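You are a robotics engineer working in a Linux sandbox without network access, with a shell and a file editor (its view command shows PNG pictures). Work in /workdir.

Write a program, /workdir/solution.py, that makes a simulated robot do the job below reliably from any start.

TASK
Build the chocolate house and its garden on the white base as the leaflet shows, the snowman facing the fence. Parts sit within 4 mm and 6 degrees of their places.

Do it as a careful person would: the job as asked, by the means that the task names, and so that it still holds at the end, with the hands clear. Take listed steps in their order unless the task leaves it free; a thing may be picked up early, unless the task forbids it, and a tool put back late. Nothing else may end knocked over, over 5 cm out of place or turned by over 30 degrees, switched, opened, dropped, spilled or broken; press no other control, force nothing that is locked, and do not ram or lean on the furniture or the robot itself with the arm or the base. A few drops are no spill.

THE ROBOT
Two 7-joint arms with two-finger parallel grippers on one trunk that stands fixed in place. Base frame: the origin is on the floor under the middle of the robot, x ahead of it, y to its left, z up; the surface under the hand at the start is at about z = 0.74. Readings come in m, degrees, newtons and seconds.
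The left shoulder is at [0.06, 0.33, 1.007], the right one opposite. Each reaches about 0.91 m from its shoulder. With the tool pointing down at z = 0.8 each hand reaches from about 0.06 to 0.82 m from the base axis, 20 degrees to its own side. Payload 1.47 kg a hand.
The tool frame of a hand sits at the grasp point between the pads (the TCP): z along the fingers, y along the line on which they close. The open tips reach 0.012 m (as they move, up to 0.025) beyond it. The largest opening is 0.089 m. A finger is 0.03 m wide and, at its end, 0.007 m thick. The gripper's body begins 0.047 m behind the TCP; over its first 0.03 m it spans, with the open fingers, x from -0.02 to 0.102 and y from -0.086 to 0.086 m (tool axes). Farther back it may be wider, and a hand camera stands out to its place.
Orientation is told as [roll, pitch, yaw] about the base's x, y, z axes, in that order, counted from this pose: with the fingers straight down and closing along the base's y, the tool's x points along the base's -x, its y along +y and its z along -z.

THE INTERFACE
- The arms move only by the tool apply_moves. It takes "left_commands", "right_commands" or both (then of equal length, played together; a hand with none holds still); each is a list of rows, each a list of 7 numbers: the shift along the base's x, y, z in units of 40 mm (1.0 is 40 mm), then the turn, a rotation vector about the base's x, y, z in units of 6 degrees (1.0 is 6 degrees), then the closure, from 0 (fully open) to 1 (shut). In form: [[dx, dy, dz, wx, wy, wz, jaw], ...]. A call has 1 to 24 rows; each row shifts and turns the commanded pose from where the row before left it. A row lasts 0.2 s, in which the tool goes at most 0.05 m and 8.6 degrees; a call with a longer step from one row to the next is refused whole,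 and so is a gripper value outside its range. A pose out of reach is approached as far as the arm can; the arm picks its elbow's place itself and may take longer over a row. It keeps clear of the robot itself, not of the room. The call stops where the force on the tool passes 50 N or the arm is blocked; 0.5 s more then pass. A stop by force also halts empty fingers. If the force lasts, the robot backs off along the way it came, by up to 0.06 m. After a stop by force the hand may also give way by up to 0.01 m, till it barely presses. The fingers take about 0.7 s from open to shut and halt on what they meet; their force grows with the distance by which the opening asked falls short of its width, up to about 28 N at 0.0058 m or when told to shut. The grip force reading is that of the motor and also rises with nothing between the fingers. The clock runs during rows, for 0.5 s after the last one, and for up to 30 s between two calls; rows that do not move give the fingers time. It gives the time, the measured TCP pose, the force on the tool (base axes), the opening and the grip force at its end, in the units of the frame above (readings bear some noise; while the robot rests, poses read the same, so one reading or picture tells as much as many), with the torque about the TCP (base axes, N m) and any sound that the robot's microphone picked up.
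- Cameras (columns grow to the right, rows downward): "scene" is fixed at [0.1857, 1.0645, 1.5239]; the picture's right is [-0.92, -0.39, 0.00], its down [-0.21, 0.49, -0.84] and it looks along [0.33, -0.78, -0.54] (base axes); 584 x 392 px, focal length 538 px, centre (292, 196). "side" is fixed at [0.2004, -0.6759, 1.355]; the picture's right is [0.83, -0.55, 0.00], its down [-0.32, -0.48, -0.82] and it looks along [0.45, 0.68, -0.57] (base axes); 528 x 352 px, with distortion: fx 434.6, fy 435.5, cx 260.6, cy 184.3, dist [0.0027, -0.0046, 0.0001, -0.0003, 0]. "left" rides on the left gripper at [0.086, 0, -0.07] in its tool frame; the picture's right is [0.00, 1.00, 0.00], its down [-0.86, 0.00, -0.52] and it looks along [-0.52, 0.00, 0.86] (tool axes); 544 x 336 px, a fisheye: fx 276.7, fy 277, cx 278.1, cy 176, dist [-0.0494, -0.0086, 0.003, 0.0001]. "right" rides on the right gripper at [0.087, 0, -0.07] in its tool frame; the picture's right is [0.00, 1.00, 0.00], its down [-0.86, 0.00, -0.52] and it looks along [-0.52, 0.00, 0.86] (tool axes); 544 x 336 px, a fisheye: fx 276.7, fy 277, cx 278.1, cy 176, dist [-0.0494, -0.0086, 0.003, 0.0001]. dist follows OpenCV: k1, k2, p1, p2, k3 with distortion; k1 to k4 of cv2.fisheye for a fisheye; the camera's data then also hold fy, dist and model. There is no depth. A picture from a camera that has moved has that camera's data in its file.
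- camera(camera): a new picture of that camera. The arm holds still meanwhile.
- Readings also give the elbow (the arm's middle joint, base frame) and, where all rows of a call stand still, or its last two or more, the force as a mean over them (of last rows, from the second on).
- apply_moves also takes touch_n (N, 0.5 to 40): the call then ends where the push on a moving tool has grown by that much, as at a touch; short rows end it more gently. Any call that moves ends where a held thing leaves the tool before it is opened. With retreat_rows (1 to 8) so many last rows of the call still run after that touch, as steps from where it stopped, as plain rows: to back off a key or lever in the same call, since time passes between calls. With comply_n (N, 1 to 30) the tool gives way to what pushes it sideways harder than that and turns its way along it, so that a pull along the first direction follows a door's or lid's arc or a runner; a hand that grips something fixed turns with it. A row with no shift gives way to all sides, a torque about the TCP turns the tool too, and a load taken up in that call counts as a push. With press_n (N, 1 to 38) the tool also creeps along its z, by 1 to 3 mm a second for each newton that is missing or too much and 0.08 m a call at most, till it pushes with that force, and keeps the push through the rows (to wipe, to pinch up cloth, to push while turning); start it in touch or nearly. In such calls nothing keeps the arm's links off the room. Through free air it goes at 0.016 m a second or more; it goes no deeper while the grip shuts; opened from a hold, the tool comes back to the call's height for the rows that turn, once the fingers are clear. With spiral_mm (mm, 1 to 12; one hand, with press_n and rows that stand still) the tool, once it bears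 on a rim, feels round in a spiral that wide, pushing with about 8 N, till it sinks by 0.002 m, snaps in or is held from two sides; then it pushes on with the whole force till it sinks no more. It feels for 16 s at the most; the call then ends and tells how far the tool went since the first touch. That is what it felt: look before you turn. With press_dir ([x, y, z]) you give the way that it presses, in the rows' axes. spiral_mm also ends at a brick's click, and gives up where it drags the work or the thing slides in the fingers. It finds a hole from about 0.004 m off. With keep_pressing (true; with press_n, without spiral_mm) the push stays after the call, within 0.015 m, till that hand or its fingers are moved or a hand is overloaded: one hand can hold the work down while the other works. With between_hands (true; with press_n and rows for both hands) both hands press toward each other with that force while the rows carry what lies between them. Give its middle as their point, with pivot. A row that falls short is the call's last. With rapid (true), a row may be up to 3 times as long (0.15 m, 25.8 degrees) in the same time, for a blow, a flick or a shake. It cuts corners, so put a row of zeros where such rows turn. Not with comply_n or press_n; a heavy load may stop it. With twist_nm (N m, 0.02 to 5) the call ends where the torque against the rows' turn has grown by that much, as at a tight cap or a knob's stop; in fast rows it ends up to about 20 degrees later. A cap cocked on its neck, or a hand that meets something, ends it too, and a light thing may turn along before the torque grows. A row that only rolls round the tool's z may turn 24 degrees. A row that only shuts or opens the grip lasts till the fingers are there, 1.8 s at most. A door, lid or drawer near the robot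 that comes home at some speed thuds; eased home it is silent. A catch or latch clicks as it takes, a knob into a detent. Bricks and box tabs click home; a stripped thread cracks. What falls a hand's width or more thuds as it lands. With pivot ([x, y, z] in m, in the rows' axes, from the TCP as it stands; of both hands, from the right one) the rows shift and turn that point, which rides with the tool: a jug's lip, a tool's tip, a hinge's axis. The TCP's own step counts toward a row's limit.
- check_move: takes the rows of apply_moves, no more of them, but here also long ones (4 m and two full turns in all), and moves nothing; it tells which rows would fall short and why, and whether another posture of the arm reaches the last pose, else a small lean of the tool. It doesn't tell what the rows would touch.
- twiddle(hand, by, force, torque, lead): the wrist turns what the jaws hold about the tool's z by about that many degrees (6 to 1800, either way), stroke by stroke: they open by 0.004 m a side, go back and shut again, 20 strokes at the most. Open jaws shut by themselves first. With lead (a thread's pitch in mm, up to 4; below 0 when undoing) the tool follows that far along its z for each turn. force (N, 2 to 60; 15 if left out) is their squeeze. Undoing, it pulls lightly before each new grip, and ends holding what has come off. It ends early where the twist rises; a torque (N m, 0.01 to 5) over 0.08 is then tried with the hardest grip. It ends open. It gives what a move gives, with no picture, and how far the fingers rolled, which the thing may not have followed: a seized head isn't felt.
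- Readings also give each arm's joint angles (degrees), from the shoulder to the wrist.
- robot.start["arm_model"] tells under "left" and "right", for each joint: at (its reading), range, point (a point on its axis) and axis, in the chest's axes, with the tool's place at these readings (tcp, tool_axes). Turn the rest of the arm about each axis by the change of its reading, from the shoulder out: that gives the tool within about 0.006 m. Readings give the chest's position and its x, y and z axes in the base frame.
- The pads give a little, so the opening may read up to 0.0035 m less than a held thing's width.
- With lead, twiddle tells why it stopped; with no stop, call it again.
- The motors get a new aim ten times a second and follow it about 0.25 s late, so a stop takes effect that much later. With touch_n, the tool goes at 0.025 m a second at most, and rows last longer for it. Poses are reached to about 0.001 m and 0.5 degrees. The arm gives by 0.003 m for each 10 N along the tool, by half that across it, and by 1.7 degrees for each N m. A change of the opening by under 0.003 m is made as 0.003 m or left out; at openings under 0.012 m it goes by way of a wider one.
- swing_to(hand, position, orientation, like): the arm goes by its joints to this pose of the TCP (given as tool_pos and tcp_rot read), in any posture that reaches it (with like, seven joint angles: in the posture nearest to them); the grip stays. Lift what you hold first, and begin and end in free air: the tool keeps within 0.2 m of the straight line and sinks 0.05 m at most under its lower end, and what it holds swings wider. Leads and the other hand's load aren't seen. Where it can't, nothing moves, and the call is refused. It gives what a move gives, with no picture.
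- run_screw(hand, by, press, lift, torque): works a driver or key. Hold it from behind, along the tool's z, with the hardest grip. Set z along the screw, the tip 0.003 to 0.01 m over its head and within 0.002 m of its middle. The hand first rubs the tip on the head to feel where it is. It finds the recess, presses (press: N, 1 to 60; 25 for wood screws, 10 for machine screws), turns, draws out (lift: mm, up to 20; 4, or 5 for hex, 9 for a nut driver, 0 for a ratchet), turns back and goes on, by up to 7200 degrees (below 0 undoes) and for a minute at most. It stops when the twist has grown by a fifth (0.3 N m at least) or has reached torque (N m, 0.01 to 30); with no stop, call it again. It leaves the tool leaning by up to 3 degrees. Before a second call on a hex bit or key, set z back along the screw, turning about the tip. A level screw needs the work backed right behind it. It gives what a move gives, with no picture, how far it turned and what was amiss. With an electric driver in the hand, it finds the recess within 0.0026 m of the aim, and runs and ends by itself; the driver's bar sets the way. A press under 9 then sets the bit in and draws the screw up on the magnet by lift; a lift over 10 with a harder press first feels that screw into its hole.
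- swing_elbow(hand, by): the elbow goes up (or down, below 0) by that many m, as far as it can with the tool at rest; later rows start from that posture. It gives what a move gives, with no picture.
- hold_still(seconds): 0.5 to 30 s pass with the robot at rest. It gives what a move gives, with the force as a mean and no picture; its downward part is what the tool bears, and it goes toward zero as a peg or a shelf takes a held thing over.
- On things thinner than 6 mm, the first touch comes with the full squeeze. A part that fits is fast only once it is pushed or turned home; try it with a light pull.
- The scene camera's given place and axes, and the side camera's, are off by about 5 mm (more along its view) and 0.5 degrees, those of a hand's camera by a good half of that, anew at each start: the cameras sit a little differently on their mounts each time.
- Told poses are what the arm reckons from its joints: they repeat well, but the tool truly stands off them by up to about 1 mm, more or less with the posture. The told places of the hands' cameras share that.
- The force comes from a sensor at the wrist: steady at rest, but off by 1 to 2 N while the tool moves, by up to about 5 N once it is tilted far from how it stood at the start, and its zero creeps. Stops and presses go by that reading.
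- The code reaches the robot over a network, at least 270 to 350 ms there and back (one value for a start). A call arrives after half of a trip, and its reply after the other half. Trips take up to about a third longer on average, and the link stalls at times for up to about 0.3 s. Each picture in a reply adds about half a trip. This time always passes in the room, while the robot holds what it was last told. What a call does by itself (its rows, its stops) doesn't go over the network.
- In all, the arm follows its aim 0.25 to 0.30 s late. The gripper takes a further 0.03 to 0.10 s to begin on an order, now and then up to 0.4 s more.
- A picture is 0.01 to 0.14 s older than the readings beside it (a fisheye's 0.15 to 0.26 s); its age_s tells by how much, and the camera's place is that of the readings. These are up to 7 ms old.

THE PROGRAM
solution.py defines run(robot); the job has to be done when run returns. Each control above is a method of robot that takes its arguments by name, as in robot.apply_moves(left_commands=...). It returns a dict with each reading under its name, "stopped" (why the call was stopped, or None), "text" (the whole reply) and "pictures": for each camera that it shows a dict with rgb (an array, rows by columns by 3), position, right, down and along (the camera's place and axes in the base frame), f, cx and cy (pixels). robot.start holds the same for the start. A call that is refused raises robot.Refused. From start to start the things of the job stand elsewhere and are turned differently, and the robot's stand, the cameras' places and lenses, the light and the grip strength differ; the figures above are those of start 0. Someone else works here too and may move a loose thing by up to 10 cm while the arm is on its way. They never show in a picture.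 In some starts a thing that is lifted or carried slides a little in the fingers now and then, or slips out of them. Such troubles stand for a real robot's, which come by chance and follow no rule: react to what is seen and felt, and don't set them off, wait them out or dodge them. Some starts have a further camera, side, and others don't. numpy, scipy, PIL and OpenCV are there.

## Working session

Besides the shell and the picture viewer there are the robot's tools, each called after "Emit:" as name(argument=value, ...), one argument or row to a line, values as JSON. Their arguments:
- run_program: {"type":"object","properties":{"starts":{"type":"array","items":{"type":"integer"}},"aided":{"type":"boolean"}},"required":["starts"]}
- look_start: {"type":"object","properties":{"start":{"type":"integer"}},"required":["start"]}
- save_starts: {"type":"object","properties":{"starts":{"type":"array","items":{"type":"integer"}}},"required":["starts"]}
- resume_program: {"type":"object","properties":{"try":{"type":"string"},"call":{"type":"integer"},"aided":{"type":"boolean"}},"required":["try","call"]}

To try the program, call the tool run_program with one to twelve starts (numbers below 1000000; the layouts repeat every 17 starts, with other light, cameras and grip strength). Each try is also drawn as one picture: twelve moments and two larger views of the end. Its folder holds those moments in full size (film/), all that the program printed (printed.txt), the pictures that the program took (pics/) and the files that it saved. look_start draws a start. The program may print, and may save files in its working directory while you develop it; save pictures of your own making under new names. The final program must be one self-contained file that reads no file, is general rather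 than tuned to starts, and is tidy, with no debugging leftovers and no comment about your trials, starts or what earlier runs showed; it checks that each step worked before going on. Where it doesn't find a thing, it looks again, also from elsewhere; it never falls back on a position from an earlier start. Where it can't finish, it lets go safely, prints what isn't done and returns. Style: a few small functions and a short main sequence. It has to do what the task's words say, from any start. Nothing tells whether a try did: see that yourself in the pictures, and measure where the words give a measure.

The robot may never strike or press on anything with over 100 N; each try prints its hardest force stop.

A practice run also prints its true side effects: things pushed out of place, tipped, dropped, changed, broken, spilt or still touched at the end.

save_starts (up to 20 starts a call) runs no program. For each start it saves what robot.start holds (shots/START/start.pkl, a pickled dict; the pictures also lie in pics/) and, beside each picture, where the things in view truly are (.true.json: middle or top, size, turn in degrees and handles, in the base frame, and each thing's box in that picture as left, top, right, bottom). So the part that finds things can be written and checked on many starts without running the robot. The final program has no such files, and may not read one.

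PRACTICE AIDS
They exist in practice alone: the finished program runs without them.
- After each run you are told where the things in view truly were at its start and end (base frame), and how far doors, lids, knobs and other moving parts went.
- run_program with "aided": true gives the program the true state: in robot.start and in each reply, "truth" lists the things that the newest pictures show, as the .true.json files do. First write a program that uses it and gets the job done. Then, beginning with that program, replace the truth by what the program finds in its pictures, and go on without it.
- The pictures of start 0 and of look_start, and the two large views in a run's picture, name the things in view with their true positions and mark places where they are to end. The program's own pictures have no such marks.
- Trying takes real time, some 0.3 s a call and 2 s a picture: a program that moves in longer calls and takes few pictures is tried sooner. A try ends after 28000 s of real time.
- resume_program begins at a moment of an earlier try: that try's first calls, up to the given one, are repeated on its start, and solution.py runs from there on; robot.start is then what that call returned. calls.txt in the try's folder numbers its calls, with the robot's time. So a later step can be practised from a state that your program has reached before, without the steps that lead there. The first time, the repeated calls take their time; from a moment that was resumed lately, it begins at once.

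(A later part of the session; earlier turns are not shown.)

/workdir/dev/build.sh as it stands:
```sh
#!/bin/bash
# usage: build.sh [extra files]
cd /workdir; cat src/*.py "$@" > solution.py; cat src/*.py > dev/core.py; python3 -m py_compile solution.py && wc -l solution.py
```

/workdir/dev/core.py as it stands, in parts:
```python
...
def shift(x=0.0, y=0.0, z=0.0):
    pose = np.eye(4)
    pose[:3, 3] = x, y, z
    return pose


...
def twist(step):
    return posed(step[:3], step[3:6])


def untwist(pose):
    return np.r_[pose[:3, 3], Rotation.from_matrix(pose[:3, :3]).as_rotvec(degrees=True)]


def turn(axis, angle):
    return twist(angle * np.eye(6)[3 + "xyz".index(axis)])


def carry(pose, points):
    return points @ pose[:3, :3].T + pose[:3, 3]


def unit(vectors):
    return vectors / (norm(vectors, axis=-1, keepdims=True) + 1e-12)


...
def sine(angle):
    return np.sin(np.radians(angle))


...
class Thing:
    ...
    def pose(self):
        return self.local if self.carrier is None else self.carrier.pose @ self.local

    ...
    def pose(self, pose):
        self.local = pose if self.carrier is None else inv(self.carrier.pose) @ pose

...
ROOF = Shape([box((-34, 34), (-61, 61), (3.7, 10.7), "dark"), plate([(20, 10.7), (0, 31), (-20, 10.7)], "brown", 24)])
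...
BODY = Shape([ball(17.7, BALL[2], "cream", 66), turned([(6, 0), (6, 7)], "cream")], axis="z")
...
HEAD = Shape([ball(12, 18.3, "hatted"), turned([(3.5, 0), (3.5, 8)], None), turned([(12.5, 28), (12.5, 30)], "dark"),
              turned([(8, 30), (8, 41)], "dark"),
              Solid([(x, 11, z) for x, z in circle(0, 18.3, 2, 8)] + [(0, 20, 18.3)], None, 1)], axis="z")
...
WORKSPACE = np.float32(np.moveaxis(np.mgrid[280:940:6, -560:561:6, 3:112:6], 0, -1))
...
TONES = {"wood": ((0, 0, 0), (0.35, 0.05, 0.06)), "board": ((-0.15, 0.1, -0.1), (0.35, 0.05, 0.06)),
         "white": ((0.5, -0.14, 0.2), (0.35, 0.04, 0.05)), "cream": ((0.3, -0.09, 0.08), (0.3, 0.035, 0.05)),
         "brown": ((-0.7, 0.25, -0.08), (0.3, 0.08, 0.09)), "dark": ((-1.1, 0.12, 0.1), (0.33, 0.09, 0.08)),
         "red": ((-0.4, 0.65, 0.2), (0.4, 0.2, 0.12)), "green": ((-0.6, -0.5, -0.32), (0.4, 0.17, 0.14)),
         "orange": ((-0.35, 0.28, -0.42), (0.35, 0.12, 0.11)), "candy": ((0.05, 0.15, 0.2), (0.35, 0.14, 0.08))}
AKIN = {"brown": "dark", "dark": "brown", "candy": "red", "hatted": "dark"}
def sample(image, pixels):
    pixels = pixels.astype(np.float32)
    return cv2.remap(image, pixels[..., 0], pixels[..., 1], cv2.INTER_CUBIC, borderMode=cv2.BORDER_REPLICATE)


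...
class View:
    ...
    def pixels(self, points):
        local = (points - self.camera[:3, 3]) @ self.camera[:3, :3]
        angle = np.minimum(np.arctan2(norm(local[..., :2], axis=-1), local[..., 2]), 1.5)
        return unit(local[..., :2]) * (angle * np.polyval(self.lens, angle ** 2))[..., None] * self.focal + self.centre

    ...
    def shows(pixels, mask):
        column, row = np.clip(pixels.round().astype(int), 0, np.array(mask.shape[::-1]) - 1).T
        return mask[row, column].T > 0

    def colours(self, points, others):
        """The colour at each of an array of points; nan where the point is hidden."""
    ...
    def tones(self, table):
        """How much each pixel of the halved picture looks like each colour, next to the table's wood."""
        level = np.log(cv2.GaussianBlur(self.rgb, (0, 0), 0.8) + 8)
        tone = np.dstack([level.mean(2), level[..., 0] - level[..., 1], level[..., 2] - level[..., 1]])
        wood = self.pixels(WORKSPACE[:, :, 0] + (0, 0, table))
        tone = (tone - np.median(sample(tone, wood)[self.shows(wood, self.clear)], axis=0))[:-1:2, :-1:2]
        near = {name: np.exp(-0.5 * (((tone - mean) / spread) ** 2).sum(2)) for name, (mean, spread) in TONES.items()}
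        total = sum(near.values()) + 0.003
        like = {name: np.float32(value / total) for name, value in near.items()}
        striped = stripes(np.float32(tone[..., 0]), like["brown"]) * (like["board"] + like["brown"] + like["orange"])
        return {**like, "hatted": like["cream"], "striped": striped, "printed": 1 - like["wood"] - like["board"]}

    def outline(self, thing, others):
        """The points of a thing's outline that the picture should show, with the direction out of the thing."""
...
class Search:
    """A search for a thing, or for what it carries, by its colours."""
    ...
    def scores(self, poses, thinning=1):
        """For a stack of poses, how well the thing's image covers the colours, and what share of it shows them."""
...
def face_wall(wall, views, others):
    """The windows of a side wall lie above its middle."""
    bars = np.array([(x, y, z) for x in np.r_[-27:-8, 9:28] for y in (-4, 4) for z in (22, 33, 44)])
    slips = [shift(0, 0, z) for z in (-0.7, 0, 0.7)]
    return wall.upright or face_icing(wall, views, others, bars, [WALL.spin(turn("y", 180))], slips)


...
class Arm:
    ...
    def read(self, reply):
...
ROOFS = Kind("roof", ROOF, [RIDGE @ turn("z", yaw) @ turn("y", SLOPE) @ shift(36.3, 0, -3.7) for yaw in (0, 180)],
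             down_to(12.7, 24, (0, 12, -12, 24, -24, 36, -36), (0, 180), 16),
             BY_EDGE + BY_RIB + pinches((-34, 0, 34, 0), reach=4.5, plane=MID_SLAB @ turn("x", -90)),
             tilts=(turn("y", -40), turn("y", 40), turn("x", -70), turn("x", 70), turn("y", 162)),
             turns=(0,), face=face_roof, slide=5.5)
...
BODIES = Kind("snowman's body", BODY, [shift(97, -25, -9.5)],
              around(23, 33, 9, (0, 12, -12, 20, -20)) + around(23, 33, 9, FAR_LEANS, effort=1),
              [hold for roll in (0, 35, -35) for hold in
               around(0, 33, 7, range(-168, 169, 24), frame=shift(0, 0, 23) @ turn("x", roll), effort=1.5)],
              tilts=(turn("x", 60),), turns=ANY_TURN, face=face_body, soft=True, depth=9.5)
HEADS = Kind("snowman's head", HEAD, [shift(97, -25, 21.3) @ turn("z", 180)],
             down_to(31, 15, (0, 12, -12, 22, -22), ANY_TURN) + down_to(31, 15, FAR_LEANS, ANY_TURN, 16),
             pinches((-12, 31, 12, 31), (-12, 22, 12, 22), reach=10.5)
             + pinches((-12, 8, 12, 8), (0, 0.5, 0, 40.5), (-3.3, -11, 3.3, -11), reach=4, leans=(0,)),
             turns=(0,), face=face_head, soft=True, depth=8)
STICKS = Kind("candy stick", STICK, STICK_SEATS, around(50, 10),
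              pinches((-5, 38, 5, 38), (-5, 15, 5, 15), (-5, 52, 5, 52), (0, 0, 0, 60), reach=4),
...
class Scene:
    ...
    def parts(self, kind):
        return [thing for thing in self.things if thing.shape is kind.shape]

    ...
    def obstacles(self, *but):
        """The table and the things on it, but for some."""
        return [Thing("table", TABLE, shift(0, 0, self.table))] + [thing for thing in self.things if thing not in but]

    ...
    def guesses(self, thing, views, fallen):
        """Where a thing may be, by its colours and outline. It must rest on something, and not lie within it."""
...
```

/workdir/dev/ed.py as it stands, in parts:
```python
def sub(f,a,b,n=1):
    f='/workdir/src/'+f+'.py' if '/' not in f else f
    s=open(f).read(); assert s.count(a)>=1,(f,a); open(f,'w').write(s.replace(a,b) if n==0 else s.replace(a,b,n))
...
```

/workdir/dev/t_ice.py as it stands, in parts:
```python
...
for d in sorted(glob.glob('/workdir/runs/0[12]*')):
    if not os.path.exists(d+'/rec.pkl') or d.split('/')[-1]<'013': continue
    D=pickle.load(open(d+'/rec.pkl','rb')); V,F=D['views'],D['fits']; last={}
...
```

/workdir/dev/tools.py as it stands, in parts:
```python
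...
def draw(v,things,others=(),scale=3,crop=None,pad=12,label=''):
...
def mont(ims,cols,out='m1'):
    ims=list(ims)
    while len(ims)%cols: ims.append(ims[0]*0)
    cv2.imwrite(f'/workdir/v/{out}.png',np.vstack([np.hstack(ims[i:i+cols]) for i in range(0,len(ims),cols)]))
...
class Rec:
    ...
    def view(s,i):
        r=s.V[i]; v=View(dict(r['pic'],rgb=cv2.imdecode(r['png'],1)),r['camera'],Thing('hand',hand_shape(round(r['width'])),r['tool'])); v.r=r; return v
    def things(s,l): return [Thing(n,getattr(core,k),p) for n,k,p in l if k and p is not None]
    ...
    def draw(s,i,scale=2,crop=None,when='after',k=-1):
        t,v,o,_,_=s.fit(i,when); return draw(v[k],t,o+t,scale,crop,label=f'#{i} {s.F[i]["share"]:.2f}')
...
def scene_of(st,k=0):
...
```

```bash
cd /workdir; cat > dev/t_53.py <<'EOF'
from tools import *
R=Rec('031_start53'); k=[i for i,f in enumerate(R.F) if 'find' in f]; print(k)
f=R.F[41]; sc=scene_of(f['state']); th=sc.things[f['find']]; views=[R.view(i) for i in f['views']]
known=sc.obstacles(th); S=Search(th,[th],views,known,sc.table)
true=shift(361,140,sc.table)@turn('z',-3); bad=shift(527,-580,sc.table)@turn('z',177)
for p in (true,true@turn('z',180),bad,sc.things[f['find']-1].pose): print(untwist(p),S.scores(p[None]))
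ims=[]
for v in views:
    th.pose=true
    n=len(v.outline(th,sc.things)[0])
    if n>10:
        ims.append(draw(v,[th],[],1,(300,220),label='%d'%n))
        t=v.tones(sc.table); d=np.dstack([t['dark'],t['brown'],t['white']]); d=cv2.resize(d,(544,336))*255
        r=v.rgb; v.rgb=d; ims.append(draw(v,[th],[],1,(300,220))); v.rgb=r
th.pose=bad
for i in (19,23):
    v=R.view(i); ims.append(draw(v,[th],[],1,(300,220))); t=v.tones(sc.table); d=np.dstack([t['dark'],t['brown'],t['white']]); v.rgb=cv2.resize(d,(544,336))*255;ims.append(draw(v,[th],[],1,(300,220)))
mont(ims[:24],6)
EOF
dev/py dev/t_53.py
```

```text
[0, 28, 35, 38, 41, 60, 63, 191]
[361.   140.   739.61   0.     0.    -3.  ] (array([-0.57], dtype=float32), array([0.34], dtype=float32))
[361.   140.   739.61   0.     0.   177.  ] (array([-0.69], dtype=float32), array([0.34], dtype=float32))
[ 527.   -580.    739.61    0.      0.    177.  ] (array([0.23], dtype=float32), array([0.45], dtype=float32))
[715.28  26.61 739.61   0.     0.   179.29] (array([-0.92], dtype=float32), array([0.], dtype=float32))
```

View /workdir/v/m1.png

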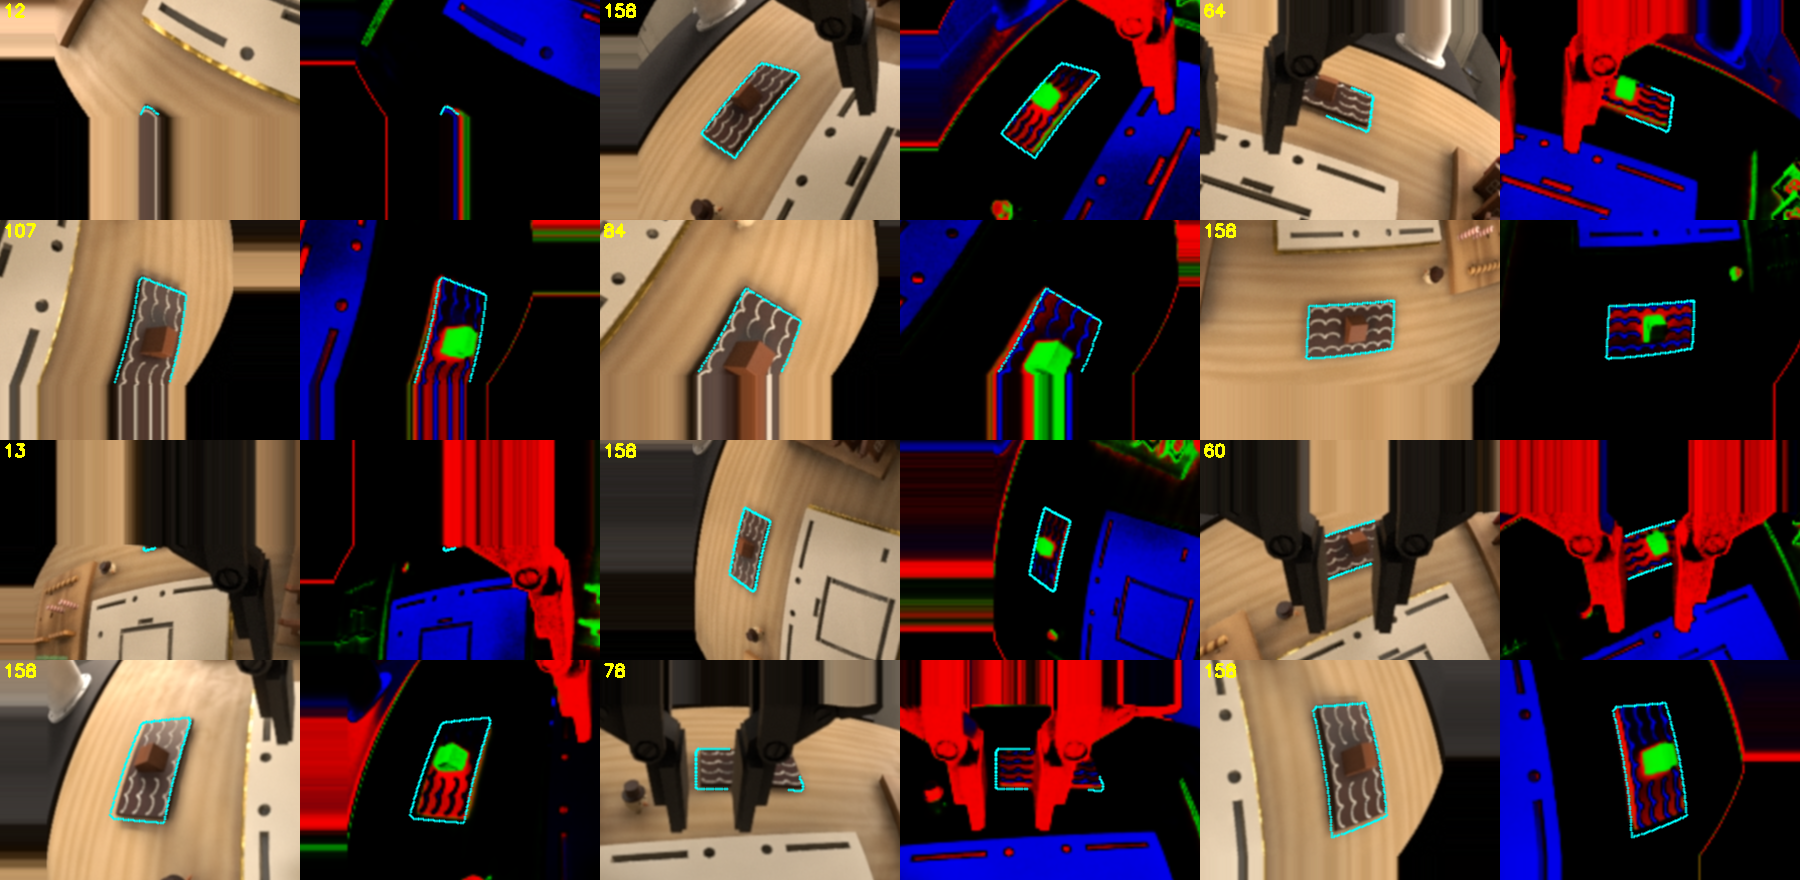

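```bash
cd /workdir; ls -d runs/*/rec.pkl | sed 's/runs\///; s/\/rec.pkl//' | tr '\n' ' '; nproc; free -g | head -2; cat dev/t_search.py | head -40
```

```text
009_start0 010_start0 011_start0 012_start0 012_start1 012_start2 013_start0 013_start1 013_start13 013_start3 013_start4 013_start9 014_start3 014_start4 014_start9 015_start0 015_start3 015_start4 015_start9 016_start0 016_start2 016_start4 016_start6 017_start10 017_start12 017_start14 017_start15 017_start16 017_start5 017_start6 018_start0 018_start1 018_start11 018_start2 018_start3 018_start4 018_start5 018_start7 018_start8 018_start9 019_start17 019_start18 019_start19 019_start20 019_start21 019_start22 019_start23 019_start24 020_start0 020_start1 020_start2 020_start3 020_start4 020_start5 020_start6 020_start7 020_start8 020_start9 021_start0 021_start1 021_start10 021_start11 021_start2 021_start3 021_start4 021_start5 021_start6 021_start7 021_start8 021_start9 022_start25 022_start26 022_start27 022_start28 022_start29 022_start30 022_start31 022_start32 022_start33 022_start34 022_start35 022_start36 024_start13 024_start29 024_start30 025_start37 025_start38 025_start39 025_start40 025_start41 025_start42 025_start43 025_start44 025_start45 025_start46 025_start47 025_start48 026_start47 027_start47 028_start47 029_start0 029_start14 029_start2 029_start5 029_start7 029_start9 030_start11 030_start14 030_start16 030_start3 030_start7 030_start8 031_start49 031_start50 031_start51 031_start52 031_start53 031_start54 031_start55 031_start56 031_start57 031_start58 031_start59 031_start60 2
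               total        used        free      shared  buff/cache   available
Mem:               3           0           3           0           0           3
import sys; sys.path.insert(0,'dev')
from t_col import *
Y=np.arange(0,360,6)
for s in range(17):
    T=truth_things(s); g=lambda n:[t for t in T if t.name==n]; vs=start_views(s); t0=time.time()
    base=Thing('base',BASE,shift(0,0,756)); rack=Thing('rack',RACK,shift(0,0,756)); tray=Thing('tray',TRAY,shift(0,0,756))
    rp=[Thing('',sh,shift(0,y,-10),rack) for sh,y in ((DOOR,-84),(WALL,-42),(WALL,0),(GABLE,42),(GABLE,84))]
    tp=[Thing('',sh,shift(x,y,-10),tray) for sh,x,y in ((TREE,-47,77),(TREE,47,77),(FENCE,-47,33),(FENCE,47,33),(STICK,-72,-19),(STICK,-26,-19))]
    tr=[t.pose for t in sorted(g('fir tree'),key=lambda t:-t.pose[1,3])][0]@shift(47,-77)
    out=[]
    for th,traced,ys,tru in ((base,None,Y,[g('snow base')[0].pose]),(rack,rp,Y,[g('door slab')[0].pose@shift(0,84)]),(tray,tp,Y,[tr]),(Thing('roof',ROOF,shift(0,0,740)),None,Y[:30],[t.pose for t in g('roof slab')]),(Thing('body',BODY,shift(0,0,740)),None,[0],[t.pose for t in g('snowman body')]),(Thing('head',HEAD,shift(0,0,740)),None,[0],[])):
        c=likely_poses(th,traced or [th],vs,740,ys,3)
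        out.append(th.name[:4]+' '+' '.join(('%d'%min(norm(p[:2,3]-q[:2,3]) for q in tru) if tru else '(%d,%d)'%tuple(p[:2,3]))+'/%.2f'%sc for p,sc in c[:3 if th.name in 'base roof' else 2]))
    print(s,' | '.join(out),'%.0fs'%(time.time()-t0))
```

```bash
cd /workdir; cat > dev/t_glare.py <<'EOF'
from tools import *
import sys
RUNS=sorted(x.split('/')[-2] for r in ('022','025','031') for x in glob.glob(f'/workdir/runs/{r}_*/rec.pkl'))
def case(run):
    R=Rec(run); st=sorted(R.d['states'].items())[0][1][1]; sc=scene_of(st)
    f=[f for f in R.F if 'find' in f and f['state']['things'][f['find']][0]=='rack'][0]
    views=[R.view(i) for i in f['views']]
    if run=='031_start53': sc.parts(ROOFS)[1].pose=shift(361,140,sc.table)@turn('z',-3)
    return R,sc,views
def raw(v,table):
    level = np.log(cv2.GaussianBlur(v.rgb, (0, 0), 0.8) + 8)
    tone = np.dstack([level.mean(2), level[..., 0] - level[..., 1], level[..., 2] - level[..., 1]])
    wood = v.pixels(WORKSPACE[:, :, 0] + (0, 0, table))
    return tone - np.median(sample(tone, wood)[v.shows(wood, v.clear)], axis=0)
if __name__=='__main__':
  out={}
  for run in RUNS:
    R,sc,views=case(run); row=[]
    for th in sc.things:
        if th.shape in (ROOF,BODY,HEAD):
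            S=Search(th,[th],views,sc.obstacles(th),sc.table); s,p=S.scores(th.pose[None]); row.append('%s %.2f/%.2f'%(th.name[-4:],s[0],p[0]))
    T=[]
    for th in sc.parts(ROOFS):
        pts=carry(th.pose,np.array([(x,y,10.7) for x in np.linspace(-30,30,21) for y in np.r_[-57:-18:3,18:57:3]]))
        for v in views:
            ok=np.isfinite(v.colours(pts[None],sc.things)[0,:,0])
            if ok.sum()>50: T.append(sample(raw(v,sc.table),v.pixels(pts[ok])[None])[0])
    T=np.concatenate(T); out[run]=T
    print(run,' '.join(row),np.percentile(T,[25,50,75],axis=0).T.round(2).tolist(),flush=True)
  pickle.dump(out,open('/tmp/rooftones.pkl','wb'))
EOF
time dev/py dev/t_glare.py
```

```text
022_start25 roof 6.07/0.86 roof 5.93/0.86 body 0.56/0.45 head 0.79/0.47 [[-1.03, -0.83, -0.42], [-0.02, 0.08, 0.14], [0.05, 0.09, 0.16]]
022_start26 roof 6.47/0.80 roof 5.05/0.80 body 0.62/0.46 head 0.41/0.43 [[-0.92, -0.65, -0.32], [-0.05, 0.02, 0.11], [0.08, 0.13, 0.18]]
022_start27 roof 6.12/0.81 roof 3.27/0.77 body 0.25/0.38 head 0.74/0.47 [[-0.91, -0.6, -0.34], [-0.05, 0.02, 0.1], [0.1, 0.14, 0.18]]
022_start28 roof 6.75/0.90 roof 6.55/0.89 body 0.61/0.44 head 0.35/0.42 [[-1.06, -0.87, -0.45], [-0.03, 0.07, 0.14], [0.06, 0.1, 0.17]]
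022_start29 roof 7.14/0.82 roof 3.59/0.75 body 0.72/0.48 head 0.16/0.39 [[-0.92, -0.63, -0.3], [-0.04, 0.03, 0.12], [0.08, 0.12, 0.18]]
022_start30 roof 5.65/0.83 roof 3.85/0.82 body 0.20/0.38 head 0.21/0.57 [[-0.99, -0.71, -0.41], [-0.03, 0.04, 0.12], [0.07, 0.12, 0.18]]
022_start31 roof 4.77/0.80 roof 4.29/0.82 body -0.03/0.37 head 0.93/0.49 [[-1.04, -0.74, -0.4], [-0.04, 0.05, 0.14], [0.05, 0.11, 0.18]]
022_start32 roof 5.77/0.82 roof 4.70/0.81 body 0.08/0.37 head 0.95/0.44 [[-0.94, -0.68, -0.35], [-0.04, 0.03, 0.1], [0.08, 0.12, 0.17]]
022_start33 roof 6.70/0.83 roof 4.83/0.85 body 3.59/0.59 head 1.71/0.53 [[-0.94, -0.72, -0.37], [-0.04, 0.05, 0.13], [0.08, 0.12, 0.17]]
022_start34 roof 5.96/0.85 roof 4.37/0.83 body 1.18/0.59 head 1.02/0.53 [[-1.02, -0.76, -0.45], [-0.04, 0.05, 0.12], [0.06, 0.1, 0.17]]
022_start35 roof 6.34/0.79 roof 4.58/0.80 body 1.93/0.50 head 0.69/0.54 [[-0.93, -0.65, -0.31], [-0.05, 0.02, 0.11], [0.08, 0.13, 0.18]]
022_start36 roof 5.73/0.83 roof -0.23/0.40 body 0.68/0.44 head -0.61/0.39 [[-0.88, -0.54, -0.28], [-0.05, 0.0, 0.09], [0.09, 0.18, 0.22]]
025_start37 roof 5.28/0.81 roof 3.76/0.80 body 0.96/0.52 head 0.87/0.50 [[-0.9, -0.64, -0.33], [-0.04, 0.03, 0.11], [0.09, 0.13, 0.19]]
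025_start38 roof 4.61/0.79 roof 4.12/0.73 body 1.24/0.60 head 1.19/0.54 [[-0.95, -0.64, -0.3], [-0.03, 0.05, 0.15], [0.05, 0.11, 0.18]]
025_start39 roof 6.00/0.82 roof 5.18/0.82 body 2.37/0.51 head 1.50/0.58 [[-0.92, -0.65, -0.31], [-0.05, 0.03, 0.12], [0.08, 0.13, 0.18]]
025_start40 roof 6.44/0.84 roof 3.10/0.72 body 0.87/0.51 head 1.16/0.53 [[-0.96, -0.67, -0.35], [-0.03, 0.04, 0.12], [0.05, 0.1, 0.17]]
025_start41 roof 4.22/0.72 roof 4.22/0.78 body 0.97/0.42 head 0.99/0.55 [[-1.0, -0.75, -0.28], [-0.01, 0.08, 0.18], [0.01, 0.08, 0.16]]
025_start42 roof 3.04/0.62 roof 2.70/0.61 body -0.16/0.31 head 0.54/0.41 [[-0.81, -0.52, -0.15], [-0.01, 0.08, 0.2], [0.01, 0.09, 0.16]]
025_start43 roof 5.92/0.83 roof 4.91/0.69 body 0.88/0.52 head 0.69/0.46 [[-0.88, -0.63, -0.29], [-0.05, 0.03, 0.12], [0.07, 0.12, 0.17]]
025_start44 roof 6.97/0.85 roof 3.83/0.77 body -0.16/0.34 head 1.17/0.52 [[-0.93, -0.7, -0.38], [-0.03, 0.04, 0.11], [0.1, 0.14, 0.19]]
025_start45 roof 6.36/0.84 roof 6.23/0.85 body 0.58/0.43 head 0.34/0.42 [[-1.02, -0.78, -0.44], [-0.03, 0.06, 0.13], [0.06, 0.1, 0.17]]
025_start46 roof 7.20/0.85 roof 4.06/0.75 body 0.62/0.48 head 0.37/0.48 [[-0.91, -0.66, -0.32], [-0.04, 0.03, 0.11], [0.09, 0.13, 0.18]]
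025_start47 roof 6.06/0.85 roof 4.80/0.83 body 1.69/0.45 head 0.14/0.38 [[-1.02, -0.74, -0.43], [-0.03, 0.05, 0.13], [0.05, 0.1, 0.17]]
025_start48 roof 5.81/0.82 roof 5.31/0.84 body -0.61/0.34 head 1.11/0.50 [[-0.99, -0.71, -0.41], [-0.04, 0.03, 0.11], [0.08, 0.13, 0.17]]
031_start49 roof 5.46/0.79 roof 3.49/0.69 body 0.39/0.44 head 1.47/0.46 [[-0.99, -0.72, -0.33], [-0.03, 0.06, 0.16], [0.03, 0.1, 0.17]]
031_start50 roof 6.91/0.83 roof 5.51/0.85 body 1.37/0.46 head 1.01/0.47 [[-0.98, -0.76, -0.39], [-0.04, 0.06, 0.14], [0.07, 0.12, 0.18]]
031_start51 roof 5.79/0.83 roof 4.13/0.83 body 1.19/0.55 head 1.27/0.56 [[-0.99, -0.77, -0.41], [-0.03, 0.06, 0.13], [0.07, 0.12, 0.18]]
031_start52 roof 7.54/0.81 roof 4.95/0.82 body 2.03/0.48 head 1.08/0.60 [[-0.92, -0.67, -0.3], [-0.04, 0.03, 0.11], [0.1, 0.14, 0.18]]
031_start53 roof 7.47/0.81 roof -0.57/0.34 body 2.56/0.54 head 0.29/0.40 [[-0.76, -0.43, -0.14], [-0.07, -0.01, 0.08], [0.1, 0.17, 0.2]]
031_start54 roof 5.53/0.83 roof 3.98/0.83 body 0.83/0.49 head 0.83/0.49 [[-0.94, -0.67, -0.34], [-0.04, 0.04, 0.12], [0.08, 0.12, 0.18]]
031_start55 roof 5.72/0.86 roof 5.83/0.89 body 0.64/0.46 head 0.45/0.43 [[-1.04, -0.8, -0.47], [-0.03, 0.06, 0.13], [0.08, 0.12, 0.17]]
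031_start56 roof 5.78/0.80 roof 4.90/0.80 body 2.56/0.52 head 1.25/0.54 [[-0.9, -0.65, -0.33], [-0.05, 0.03, 0.11], [0.08, 0.13, 0.18]]
031_start57 roof 5.55/0.81 roof 3.14/0.70 body 1.00/0.52 head 1.13/0.52 [[-0.93, -0.63, -0.35], [-0.04, 0.02, 0.1], [0.06, 0.11, 0.17]]
031_start58 roof 6.49/0.83 roof 5.63/0.85 body 3.41/0.58 head 1.51/0.61 [[-0.97, -0.69, -0.35], [-0.04, 0.03, 0.12], [0.07, 0.13, 0.18]]
031_start59 roof 6.05/0.81 roof 5.40/0.79 body 1.35/0.59 head 1.27/0.51 [[-0.94, -0.65, -0.33], [-0.05, 0.02, 0.11], [0.08, 0.12, 0.17]]
031_start60 roof 7.17/0.82 roof 6.04/0.83 body 1.02/0.52 head 1.00/0.54 [[-0.95, -0.75, -0.35], [-0.04, 0.05, 0.12], [0.07, 0.12, 0.17]]
real	3m49.813s
user	7m0.363s
sys	0m1.696s
```

```bash
cd /workdir; cat > dev/t_glare2.py <<'EOF'
from t_glare import *
rng=np.random.default_rng(0); D=collections.defaultdict(list)
for run in RUNS:
    R,sc,views=case(run)
    sets={}
    def sph(th,r,z,lo=-30,hi=55):
        a=rng.uniform(0,360,300); e=rng.uniform(lo,hi,300); n=np.c_[sine(90+a)*sine(90+e),sine(a)*sine(90+e),sine(e)]
        return carry(th.pose,n*r+(0,0,z)),n@th.pose[:3,:3].T
    up=lambda p:(p,np.tile([0,0,1.],(len(p),1)))
    sets['body']=sph(sc.parts(BODIES)[0],17.7,23); sets['head']=sph(sc.parts(HEADS)[0],12,18.3,-40,30)
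    g=np.array([(x,y,10.7) for x in np.linspace(-30,30,15) for y in np.r_[-57:-18:4,18:57:4]])
    for k,th in enumerate(sc.parts(ROOFS)): sets['glare' if th.pose[0,3]<420 else 'roof%d'%k]=up(carry(th.pose,g))
    sets['white']=up(carry(sc.base.pose,rng.uniform((-120,-80,0),(120,80,0),(200,3))))
    sets['wood']=up(rng.uniform((330,-400,sc.table),(780,400,sc.table),(300,3)))
    for v in views:
        T=raw(v,sc.table)
        for name,(p,n) in sets.items():
            ok=np.isfinite(v.colours(p[None],sc.things)[0,:,0])&((unit(v.camera[:3,3]-p)*n).sum(1)>.4)&(norm(v.camera[:3,3]-p,axis=1)<450)
            if ok.sum()>10: D[name.rstrip('01')].append(sample(T,v.pixels(p[ok])[None])[0])
D={k:np.concatenate(v) for k,v in D.items()}; pickle.dump(D,open('/tmp/tones.pkl','wb'))
ims=[]
for a,b,ra,rb in ((0,1,(-1.6,1.2),(-.3,.3)),(0,2,(-1.6,1.2),(-.25,.35)),(1,2,(-.3,.3),(-.25,.35))):
    for k,v in D.items():
        H=np.histogram2d(v[:,b],v[:,a],70,(rb,ra))[0]; H=(H/H.max())**.5*255
        im=cv2.resize(cv2.applyColorMap(np.uint8(H),cv2.COLORMAP_INFERNO),(280,280),interpolation=0)
        for n,(m,s) in TONES.items():
            c=(int((m[a]-ra[0])/(ra[1]-ra[0])*280),int((m[b]-rb[0])/(rb[1]-rb[0])*280)); ax=(int(s[a]/(ra[1]-ra[0])*280),int(s[b]/(rb[1]-rb[0])*280))
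            cv2.ellipse(im,c,ax,0,0,360,(0,255,0),1); cv2.putText(im,n,c,0,.35,(255,255,255),1)
        cv2.putText(im,k+' %d%d'%(a,b),(3,16),0,.55,(0,255,255),2); ims.append(im)
mont(ims,len(D))
for k,v in D.items(): print(k,len(v),np.percentile(v,[10,50,90],axis=0).T.round(2).tolist())
EOF
time dev/py dev/t_glare2.py
```

```text
head 9028 [[-0.49, -0.12, 0.2], [-0.07, -0.02, 0.04], [-0.06, 0.02, 0.07]]
roof 177148 [[-1.09, -0.73, -0.13], [-0.08, 0.05, 0.17], [0.02, 0.11, 0.21]]
white 97680 [[-0.06, 0.42, 0.58], [-0.14, -0.12, -0.1], [0.12, 0.18, 0.2]]
wood 43000 [[-0.26, -0.0, 0.19], [-0.02, 0.01, 0.03], [-0.06, -0.01, 0.04]]
body 20704 [[-0.21, 0.16, 0.46], [-0.1, -0.06, 0.01], [-0.04, 0.04, 0.1]]
glare 4986 [[-0.71, -0.41, 0.04], [-0.1, -0.02, 0.07], [0.12, 0.2, 0.24]]
real	0m34.838s
user	0m33.507s
sys	0m1.163s
```

View /workdir/v/m1.png

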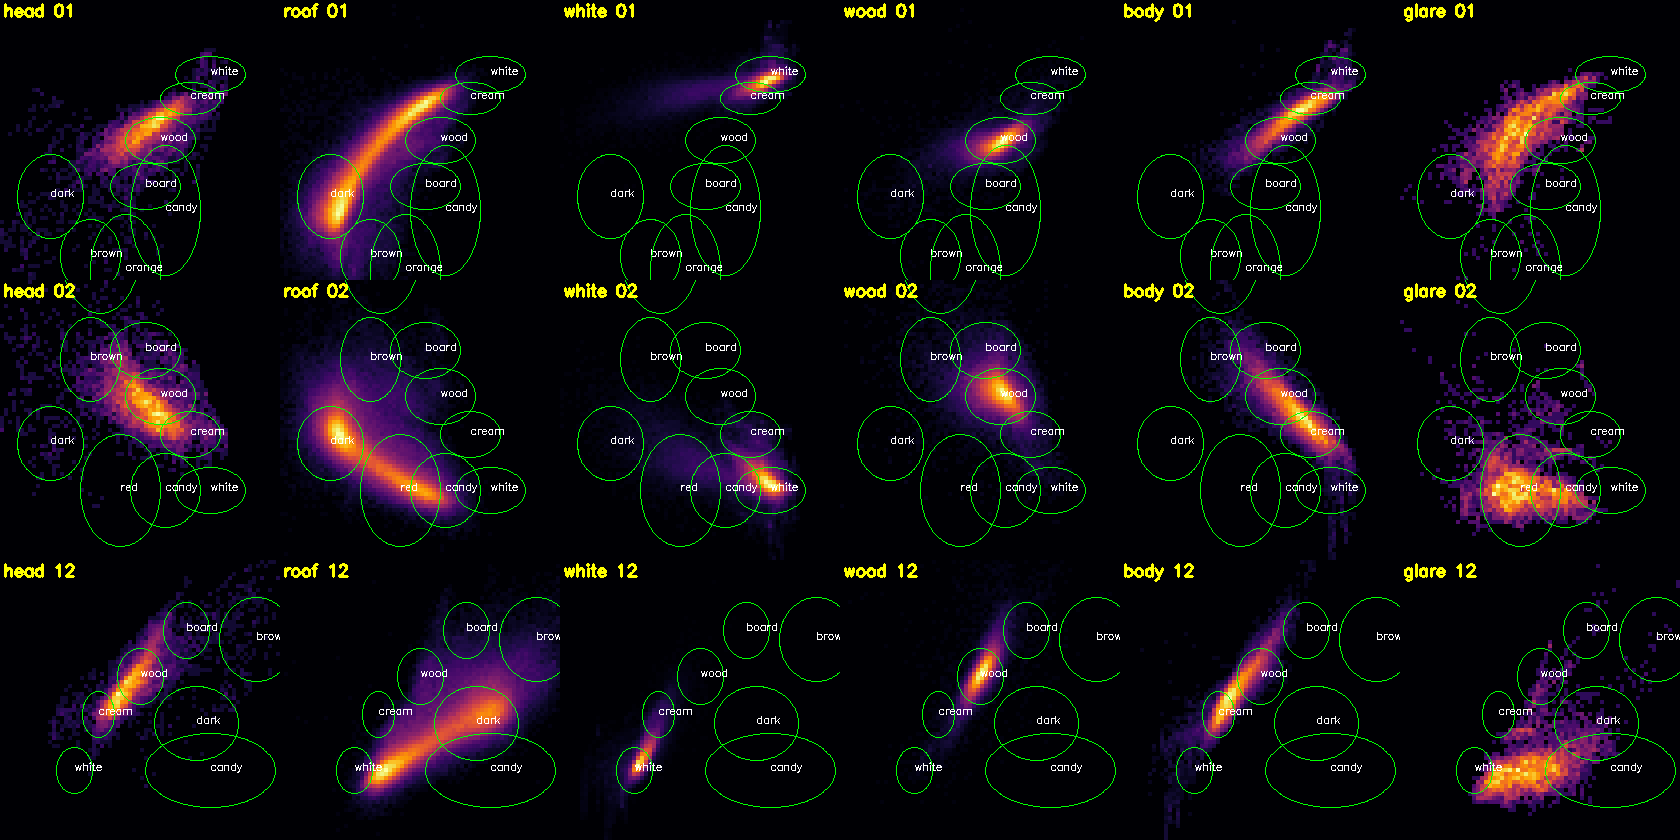

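```bash
cd /workdir; cp -r src dev/src_031; cat dev/t_fall3.py; cat dev/ed.py; for r in runs/022_* runs/025_* runs/031_*; do echo -n "$(basename $r): "; awk '/BUILD/{exit} /look round/{printf "o "} /found/{printf "%s ", $3 ($3=="snowman'"'"'s"?$4:"")}' $r/log.txt; echo; done | grep " o "
```

```text
from t_fall import *
import os
only=sys.argv[1:]; C=pickle.load(open('/tmp/found.pkl','rb')) if os.path.exists('/tmp/found.pkl') else {}
for name,R,sc,part,idx,t in cases(RUNS):
    if only and name not in only: continue
    if name not in C:
        vs=[R.view(i) for i in idx]; part.put_on(None); G=sorted(sc.guesses(part,vs,True),key=lambda g:-g.merit)
        C[name]=None
        if G and G[0].share>.55: sc.adopt(part,G[0]); C[name]=part.pose,part.upright
        pickle.dump(C,open('/tmp/found.pkl','wb'))
    if C[name] is None: continue
    part.state=(None,)+C[name]; out=[]; t0=time.time(); seat=vacant(sc,part.kind)[0]
    for _ in range(4):
        try: m=plan(sc,part,seat)
        except Trouble:
            st=first_stand(sc,part); a=np.isfinite(st.costs).any((0,2)).sum()
            for h in range(len(part.holds)):
                for arm in (0,1):
                    while np.isfinite(st.costs[arm,h].min()) and not st.confirm(arm,h): pass
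            out.append('NO PLAN reach %d free %s near %s'%(a,np.flatnonzero(np.isfinite(st.costs).any((0,2))),[(t.name,round(part.distance(t))) for t in sc.things if t is not part and part.distance(t)<25])); break
        out.append('%s %s %.1f h%d w%.0f lean %.0f>%.0f'%('final' if m.final else 'slot' if m.carrier else 'stand' if m.seat[2,2]>.99 else 'lay',m.arm.side[0],m.cost,part.holds.index(m.hold),m.hold.width,*[np.degrees(np.arccos(-T[2,2])) for T in (grasp(m),seat_pose(m)@m.hold.pose)]))
        part.state=m.carrier,m.seat,bool(m.carrier or m.seat[2,2]>.99)
        if m.final: break
    print(name,'%.0fs'%(time.time()-t0),' | '.join(out),flush=True)
def sub(f,a,b,n=1):
    f='/workdir/src/'+f+'.py' if '/' not in f else f
    s=open(f).read(); assert s.count(a)>=1,(f,a); open(f,'w').write(s.replace(a,b) if n==0 else s.replace(a,b,n))
def between(f,a,b,new):
    f='/workdir/src/'+f+'.py' if '/' not in f else f
    s=open(f).read(); i=s.index(a); j=s.index(b,i) if b else len(s); open(f,'w').write(s[:i]+new+s[j:])
022_start27: base rack tray roof roof o snowman'sbody o snowman'shead 
022_start28: base rack tray roof roof o snowman'sbody snowman'shead 
022_start29: base rack tray roof roof snowman'sbody o snowman'shead 
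022_start30: base rack tray roof roof snowman'sbody o snowman'shead 
022_start32: base rack tray roof roof o o snowman'sbody snowman'shead 
025_start41: base rack tray roof roof snowman'sbody o snowman'shead 
025_start42: base rack tray roof roof o snowman'sbody snowman'shead 
025_start47: base rack o tray roof roof snowman'sbody snowman'shead 
031_start53: base rack tray roof o roof snowman'sbody snowman'shead 
```

```bash
cd /workdir; cat > /tmp/e.py <<'EOF'
from ed import *
sub('c_vision','''"orange": ((-0.35, 0.28, -0.42), (0.35, 0.12, 0.11)), "candy": ((0.05, 0.15, 0.2), (0.35, 0.14, 0.08))}''',
'''"orange": ((-0.35, 0.28, -0.42), (0.35, 0.12, 0.11)), "candy": ((0.05, 0.15, 0.2), (0.35, 0.14, 0.08)),
         "sheen": ((-0.45, 0, 0.17), (0.25, 0.035, 0.05))}''')
sub('c_vision','''        return {**like, "hatted": like["cream"], "striped": striped, "printed": 1 - like["wood"] - like["board"]}''',
'''        return {**like, "dark": like["dark"] + like["sheen"], "hatted": like["cream"], "striped": striped,
                "printed": 1 - like["wood"] - like["board"]}''')
EOF
cat dev/src_031/*.py > dev/core_old.py; dev/py /tmp/e.py; dev/build.sh
cat > dev/t_replay.py <<'EOF'
import sys,importlib
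if sys.argv[1]=='old': sys.modules['core']=importlib.import_module('core_old')
from tools import *
mode=sys.argv[2]; names=sys.argv[3].split(','); pats=sys.argv[4:]
RUNS=sorted(x.split('/')[-2] for r in pats for x in glob.glob(f'/workdir/runs/{r}*/rec.pkl'))
for run in RUNS:
    R=Rec(run); row=[]; t0=time.time()
    log=[l.split() for l in open(R.dir+'/log.txt').read().replace('[',' ').replace(']',' ').replace("snowman's ",'').replace('side wall','wall').replace('candy stick','stick').split('\n')]
    ends=[l for l in log if len(l)>3 and (l[1]=='found' or l[1:4]==['TROUBLE','in','find'])]
    finds=[f for f in R.F if 'find' in f]; built=min(int(l[0]) for l in log if len(l)>1 and l[1] in('BUILD','plan'))
    roofs=[np.array(l[3:6],float) for l in ends if l[1]=='found' and l[2]=='roof']
    for f,e in zip(finds,ends):
        sc=scene_of(f['state']); th=sc.things[f['find']]; fallen=isinstance(th,Part) and int(e[0])>built
        if fallen!=(mode=='fallen') or not any(n in th.name for n in names) or e[1]!='found': continue
        true=np.array(e[3:9],float); 
        if run=='031_start53' and true[1]<-500: true[:2]=361,140
        tm=carry(twist(true),th.shape.middle)
        views=[R.view(i) for i in f['views']]
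        G=sorted(sc.guesses(th,views,fallen),key=lambda g:-g.merit)
        ok=[norm(g.place-tm)<8 or (not fallen and th.shape is ROOF and min(norm((g.place-r)[:2]) for r in roofs)<8) for g in G]
        good=next((g for g,o in zip(G,ok) if o),None); bad=next((g for g,o in zip(G,ok) if not o),None)
        s=lambda g:'-' if g is None else '%.2f,%.2f,%.2f'%g[:3]
        row.append('%s%s %s vs %s'%('' if ok and ok[0] else '!!',th.name[-4:],s(good),s(bad)))
    print(run,' | '.join(row),'%.0fs'%(time.time()-t0),flush=True)
EOF
export OMP_NUM_THREADS=1 OPENBLAS_NUM_THREADS=1
(dev/py dev/t_replay.py old explore rack,tray,roof,body,head 031 022_start36 025_start42 025_start47 022_start32 022_start27 > /tmp/old.txt 2>&1 &
dev/py dev/t_replay.py new explore rack,tray,roof,body,head 031 022_start36 025_start42 025_start47 022_start32 022_start27 > /tmp/new.txt 2>&1; wait); paste -d'\n' /tmp/old.txt /tmp/new.txt
```

```text
1833 solution.py
022_start27 rack 0.65,0.59,0.68 vs 0.21,0.50,0.59 | tray 1.39,0.64,0.77 vs - | roof 3.96,0.74,0.82 vs - | roof 1.67,0.66,0.77 vs - | !!body 0.07,0.49,0.39 vs 0.09,0.37,0.57 | head 0.28,0.67,0.44 vs 0.06,0.41,0.62 31s
022_start27 rack 0.69,0.59,0.69 vs 0.23,0.50,0.60 | tray 1.38,0.64,0.77 vs - | roof 4.24,0.74,0.86 vs - | roof 1.92,0.66,0.84 vs - | !!body 0.06,0.46,0.38 vs 0.08,0.38,0.55 | head 0.25,0.55,0.47 vs 0.05,0.40,0.66 31s
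022_start32 rack 0.36,0.52,0.67 vs - | tray 1.26,0.71,0.78 vs - | roof 3.60,0.74,0.81 vs - | roof 3.50,0.80,0.81 vs - | !!body 0.06,0.69,0.38 vs 0.06,0.39,0.53 | head 0.95,0.67,0.49 vs - 24s
022_start32 rack 0.37,0.52,0.68 vs - | tray 1.25,0.71,0.78 vs - | roof 3.75,0.74,0.83 vs - | roof 3.73,0.80,0.84 vs - | !!body 0.05,0.68,0.37 vs 0.06,0.38,0.54 | head 1.36,0.68,0.55 vs - 25s
022_start36 !!rack - vs 0.18,0.62,0.56 | !!tray - vs 0.42,0.45,0.64 | !!roof - vs 1.41,0.61,0.78 | !!roof - vs 0.09,0.49,0.50 | body 0.20,0.49,0.43 vs - | head 0.19,0.38,0.45 vs - 26s
022_start36 rack 0.29,0.49,0.65 vs 0.20,0.62,0.57 | !!tray - vs 0.40,0.45,0.63 | !!roof - vs 1.35,0.60,0.78 | !!roof - vs 1.18,0.58,0.66 | body 0.18,0.48,0.43 vs 0.09,0.45,0.42 | head 0.51,0.39,0.56 vs - 27s
025_start42 rack 0.94,0.68,0.65 vs - | tray 1.54,0.70,0.74 vs - | roof 1.76,0.70,0.63 vs - | roof 1.66,0.70,0.63 vs - | !!body - vs 0.01,0.38,0.51 | head 0.28,0.56,0.44 vs - 30s
025_start42 rack 0.93,0.68,0.65 vs - | tray 1.48,0.70,0.73 vs - | roof 1.91,0.70,0.65 vs - | roof 1.80,0.70,0.65 vs - | !!body - vs - | head 0.31,0.59,0.45 vs - 31s
025_start47 rack 1.05,0.69,0.73 vs 0.20,0.46,0.59 | tray 0.82,0.47,0.75 vs - | roof 2.70,0.72,0.81 vs - | roof 2.79,0.72,0.82 vs - | body 0.23,0.44,0.43 vs - | head 0.06,0.58,0.39 vs 0.06,0.36,0.63 34s
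025_start47 rack 1.07,0.69,0.75 vs 0.21,0.46,0.60 | tray 0.81,0.47,0.75 vs - | roof 2.88,0.72,0.84 vs - | roof 2.79,0.72,0.83 vs - | body 0.29,0.49,0.43 vs - | !!head - vs - 32s
031_start49 rack 0.34,0.54,0.69 vs - | tray 1.66,0.77,0.79 vs - | roof 1.51,0.50,0.78 vs - | roof 1.41,0.59,0.69 vs - | body 0.10,0.44,0.44 vs - | head 0.62,0.58,0.47 vs - 30s
031_start49 rack 0.35,0.54,0.70 vs - | tray 1.64,0.77,0.79 vs - | roof 1.62,0.54,0.77 vs - | roof 1.52,0.59,0.72 vs - | body 0.10,0.44,0.44 vs - | head 0.79,0.58,0.51 vs - 30s
031_start50 rack 1.37,0.82,0.71 vs - | tray 1.92,0.81,0.77 vs - | roof 2.39,0.66,0.84 vs - | roof 2.24,0.66,0.82 vs - | body 0.25,0.58,0.42 vs - | head 0.30,0.56,0.46 vs - 33s
031_start50 rack 0.94,0.67,0.73 vs - | tray 1.93,0.81,0.77 vs - | roof 2.34,0.65,0.85 vs - | roof 2.34,0.65,0.86 vs - | body 0.27,0.56,0.44 vs - | head 0.44,0.44,0.55 vs - 32s
031_start51 rack 0.36,0.52,0.66 vs 0.07,0.47,0.53 | tray 0.02,0.42,0.54 vs - | !!roof 2.12,0.69,0.82 vs 2.23,0.62,0.83 | roof 2.09,0.68,0.82 vs - | body 1.32,0.98,0.56 vs - | head 0.81,0.73,0.56 vs - 36s
031_start51 rack 0.38,0.53,0.68 vs 0.08,0.47,0.54 | tray 0.01,0.39,0.54 vs - | !!roof 2.11,0.68,0.83 vs 2.24,0.62,0.85 | roof 2.11,0.68,0.83 vs - | body 1.32,0.99,0.55 vs - | head 0.93,0.74,0.59 vs - 33s
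031_start52 rack 1.09,0.87,0.68 vs - | tray 2.41,0.78,0.80 vs - | roof 3.49,0.64,0.81 vs - | roof 1.85,0.57,0.82 vs - | body 1.18,0.72,0.48 vs - | head 0.78,0.77,0.60 vs - 40s
031_start52 rack 1.12,0.87,0.69 vs - | tray 2.41,0.79,0.80 vs - | roof 3.66,0.64,0.83 vs - | roof 1.97,0.57,0.86 vs - | body 1.18,0.73,0.48 vs - | head 0.66,0.72,0.60 vs - 37s
031_start53 rack 0.36,0.59,0.65 vs - | tray 1.42,0.57,0.76 vs - | roof 3.35,0.63,0.80 vs - | roof 0.06,0.46,0.46 vs 0.02,0.38,0.46 | body 0.97,0.60,0.53 vs - | head 0.43,0.51,0.43 vs - 33s
031_start53 rack 0.38,0.59,0.66 vs - | tray 1.42,0.57,0.76 vs - | roof 3.63,0.63,0.84 vs 0.82,0.48,0.55 | roof 0.80,0.47,0.55 vs - | body 0.99,0.60,0.53 vs - | head 0.74,0.49,0.49 vs - 33s
031_start54 rack 1.27,0.83,0.75 vs 0.06,0.25,0.62 | tray 1.85,0.70,0.76 vs - | roof 2.11,0.59,0.82 vs - | roof 2.04,0.68,0.84 vs - | body 0.88,0.92,0.51 vs - | head 0.42,0.64,0.50 vs - 34s
031_start54 rack 1.30,0.83,0.76 vs 0.06,0.26,0.63 | tray 1.84,0.70,0.75 vs - | roof 2.35,0.59,0.87 vs - | roof 2.08,0.68,0.85 vs - | body 0.85,0.90,0.51 vs - | head 0.48,0.66,0.51 vs - 34s
031_start55 rack 2.10,0.82,0.79 vs - | tray 0.76,0.46,0.74 vs - | roof 3.43,0.73,0.87 vs 0.52,0.42,0.69 | roof 3.45,0.73,0.87 vs - | body 0.71,0.86,0.49 vs - | head 0.34,0.66,0.48 vs - 33s
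031_start55 rack 2.12,0.82,0.80 vs 0.06,0.21,0.65 | tray 0.62,0.42,0.74 vs - | roof 3.50,0.73,0.88 vs 0.57,0.42,0.71 | roof 3.51,0.73,0.88 vs - | body 0.70,0.86,0.49 vs - | head 0.29,0.61,0.48 vs - 42s
031_start56 rack 1.05,0.75,0.77 vs 0.06,0.26,0.62 | tray 1.59,0.71,0.76 vs - | roof 6.32,0.96,0.81 vs - | roof 3.96,0.82,0.81 vs - | body 1.42,0.66,0.54 vs - | head 0.53,0.61,0.55 vs - 33s
031_start56 rack 1.06,0.75,0.78 vs 0.06,0.28,0.61 | tray 1.57,0.71,0.76 vs - | roof 6.98,0.97,0.85 vs - | roof 4.35,0.81,0.86 vs - | body 1.48,0.67,0.54 vs - | head 0.55,0.61,0.56 vs - 33s
031_start57 rack 0.82,0.72,0.71 vs 0.17,0.51,0.58 | tray 0.95,0.51,0.75 vs - | roof 1.91,0.57,0.80 vs 1.86,0.55,0.79 | !!roof - vs 1.93,0.56,0.79 | body 0.77,0.80,0.53 vs - | head 0.51,0.64,0.52 vs - 33s
031_start57 rack 0.85,0.72,0.73 vs 0.19,0.51,0.59 | tray 0.95,0.52,0.75 vs - | !!roof 2.07,0.57,0.83 vs 2.09,0.56,0.82 | !!roof - vs 2.06,0.56,0.82 | body 0.71,0.81,0.51 vs - | head 0.52,0.65,0.52 vs - 32s
031_start58 rack 2.21,0.84,0.73 vs 0.60,0.61,0.62 | tray 1.77,0.63,0.82 vs - | roof 3.02,0.68,0.85 vs - | roof 3.00,0.68,0.85 vs - | body 1.51,0.65,0.57 vs - | head 1.14,0.80,0.60 vs - 41s
031_start58 rack 2.23,0.84,0.74 vs 0.61,0.62,0.63 | tray 1.76,0.63,0.81 vs - | roof 3.11,0.68,0.87 vs - | roof 3.14,0.68,0.87 vs - | body 1.51,0.66,0.57 vs - | head 1.24,0.84,0.60 vs - 39s
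031_start59 rack 0.44,0.47,0.63 vs - | tray 2.04,0.80,0.75 vs - | roof 2.79,0.64,0.80 vs - | roof 1.76,0.58,0.76 vs - | body 0.93,0.78,0.59 vs - | head 0.63,0.60,0.55 vs - 37s
031_start59 rack 0.47,0.47,0.64 vs - | tray 2.02,0.80,0.75 vs - | roof 3.22,0.64,0.85 vs - | roof 2.03,0.58,0.82 vs - | body 0.97,0.79,0.59 vs - | head 0.58,0.59,0.54 vs - 39s
031_start60 rack 1.23,0.75,0.76 vs 0.22,0.51,0.58 | tray 1.74,0.69,0.79 vs - | roof 3.70,0.72,0.84 vs - | roof 3.70,0.72,0.84 vs - | body 0.63,0.73,0.53 vs - | head 0.52,0.67,0.53 vs - 34s
031_start60 rack 1.24,0.74,0.77 vs 0.24,0.51,0.59 | tray 1.72,0.69,0.78 vs - | roof 3.74,0.72,0.85 vs - | roof 3.74,0.72,0.85 vs - | body 0.63,0.74,0.52 vs - | head 0.51,0.67,0.53 vs - 34s
```

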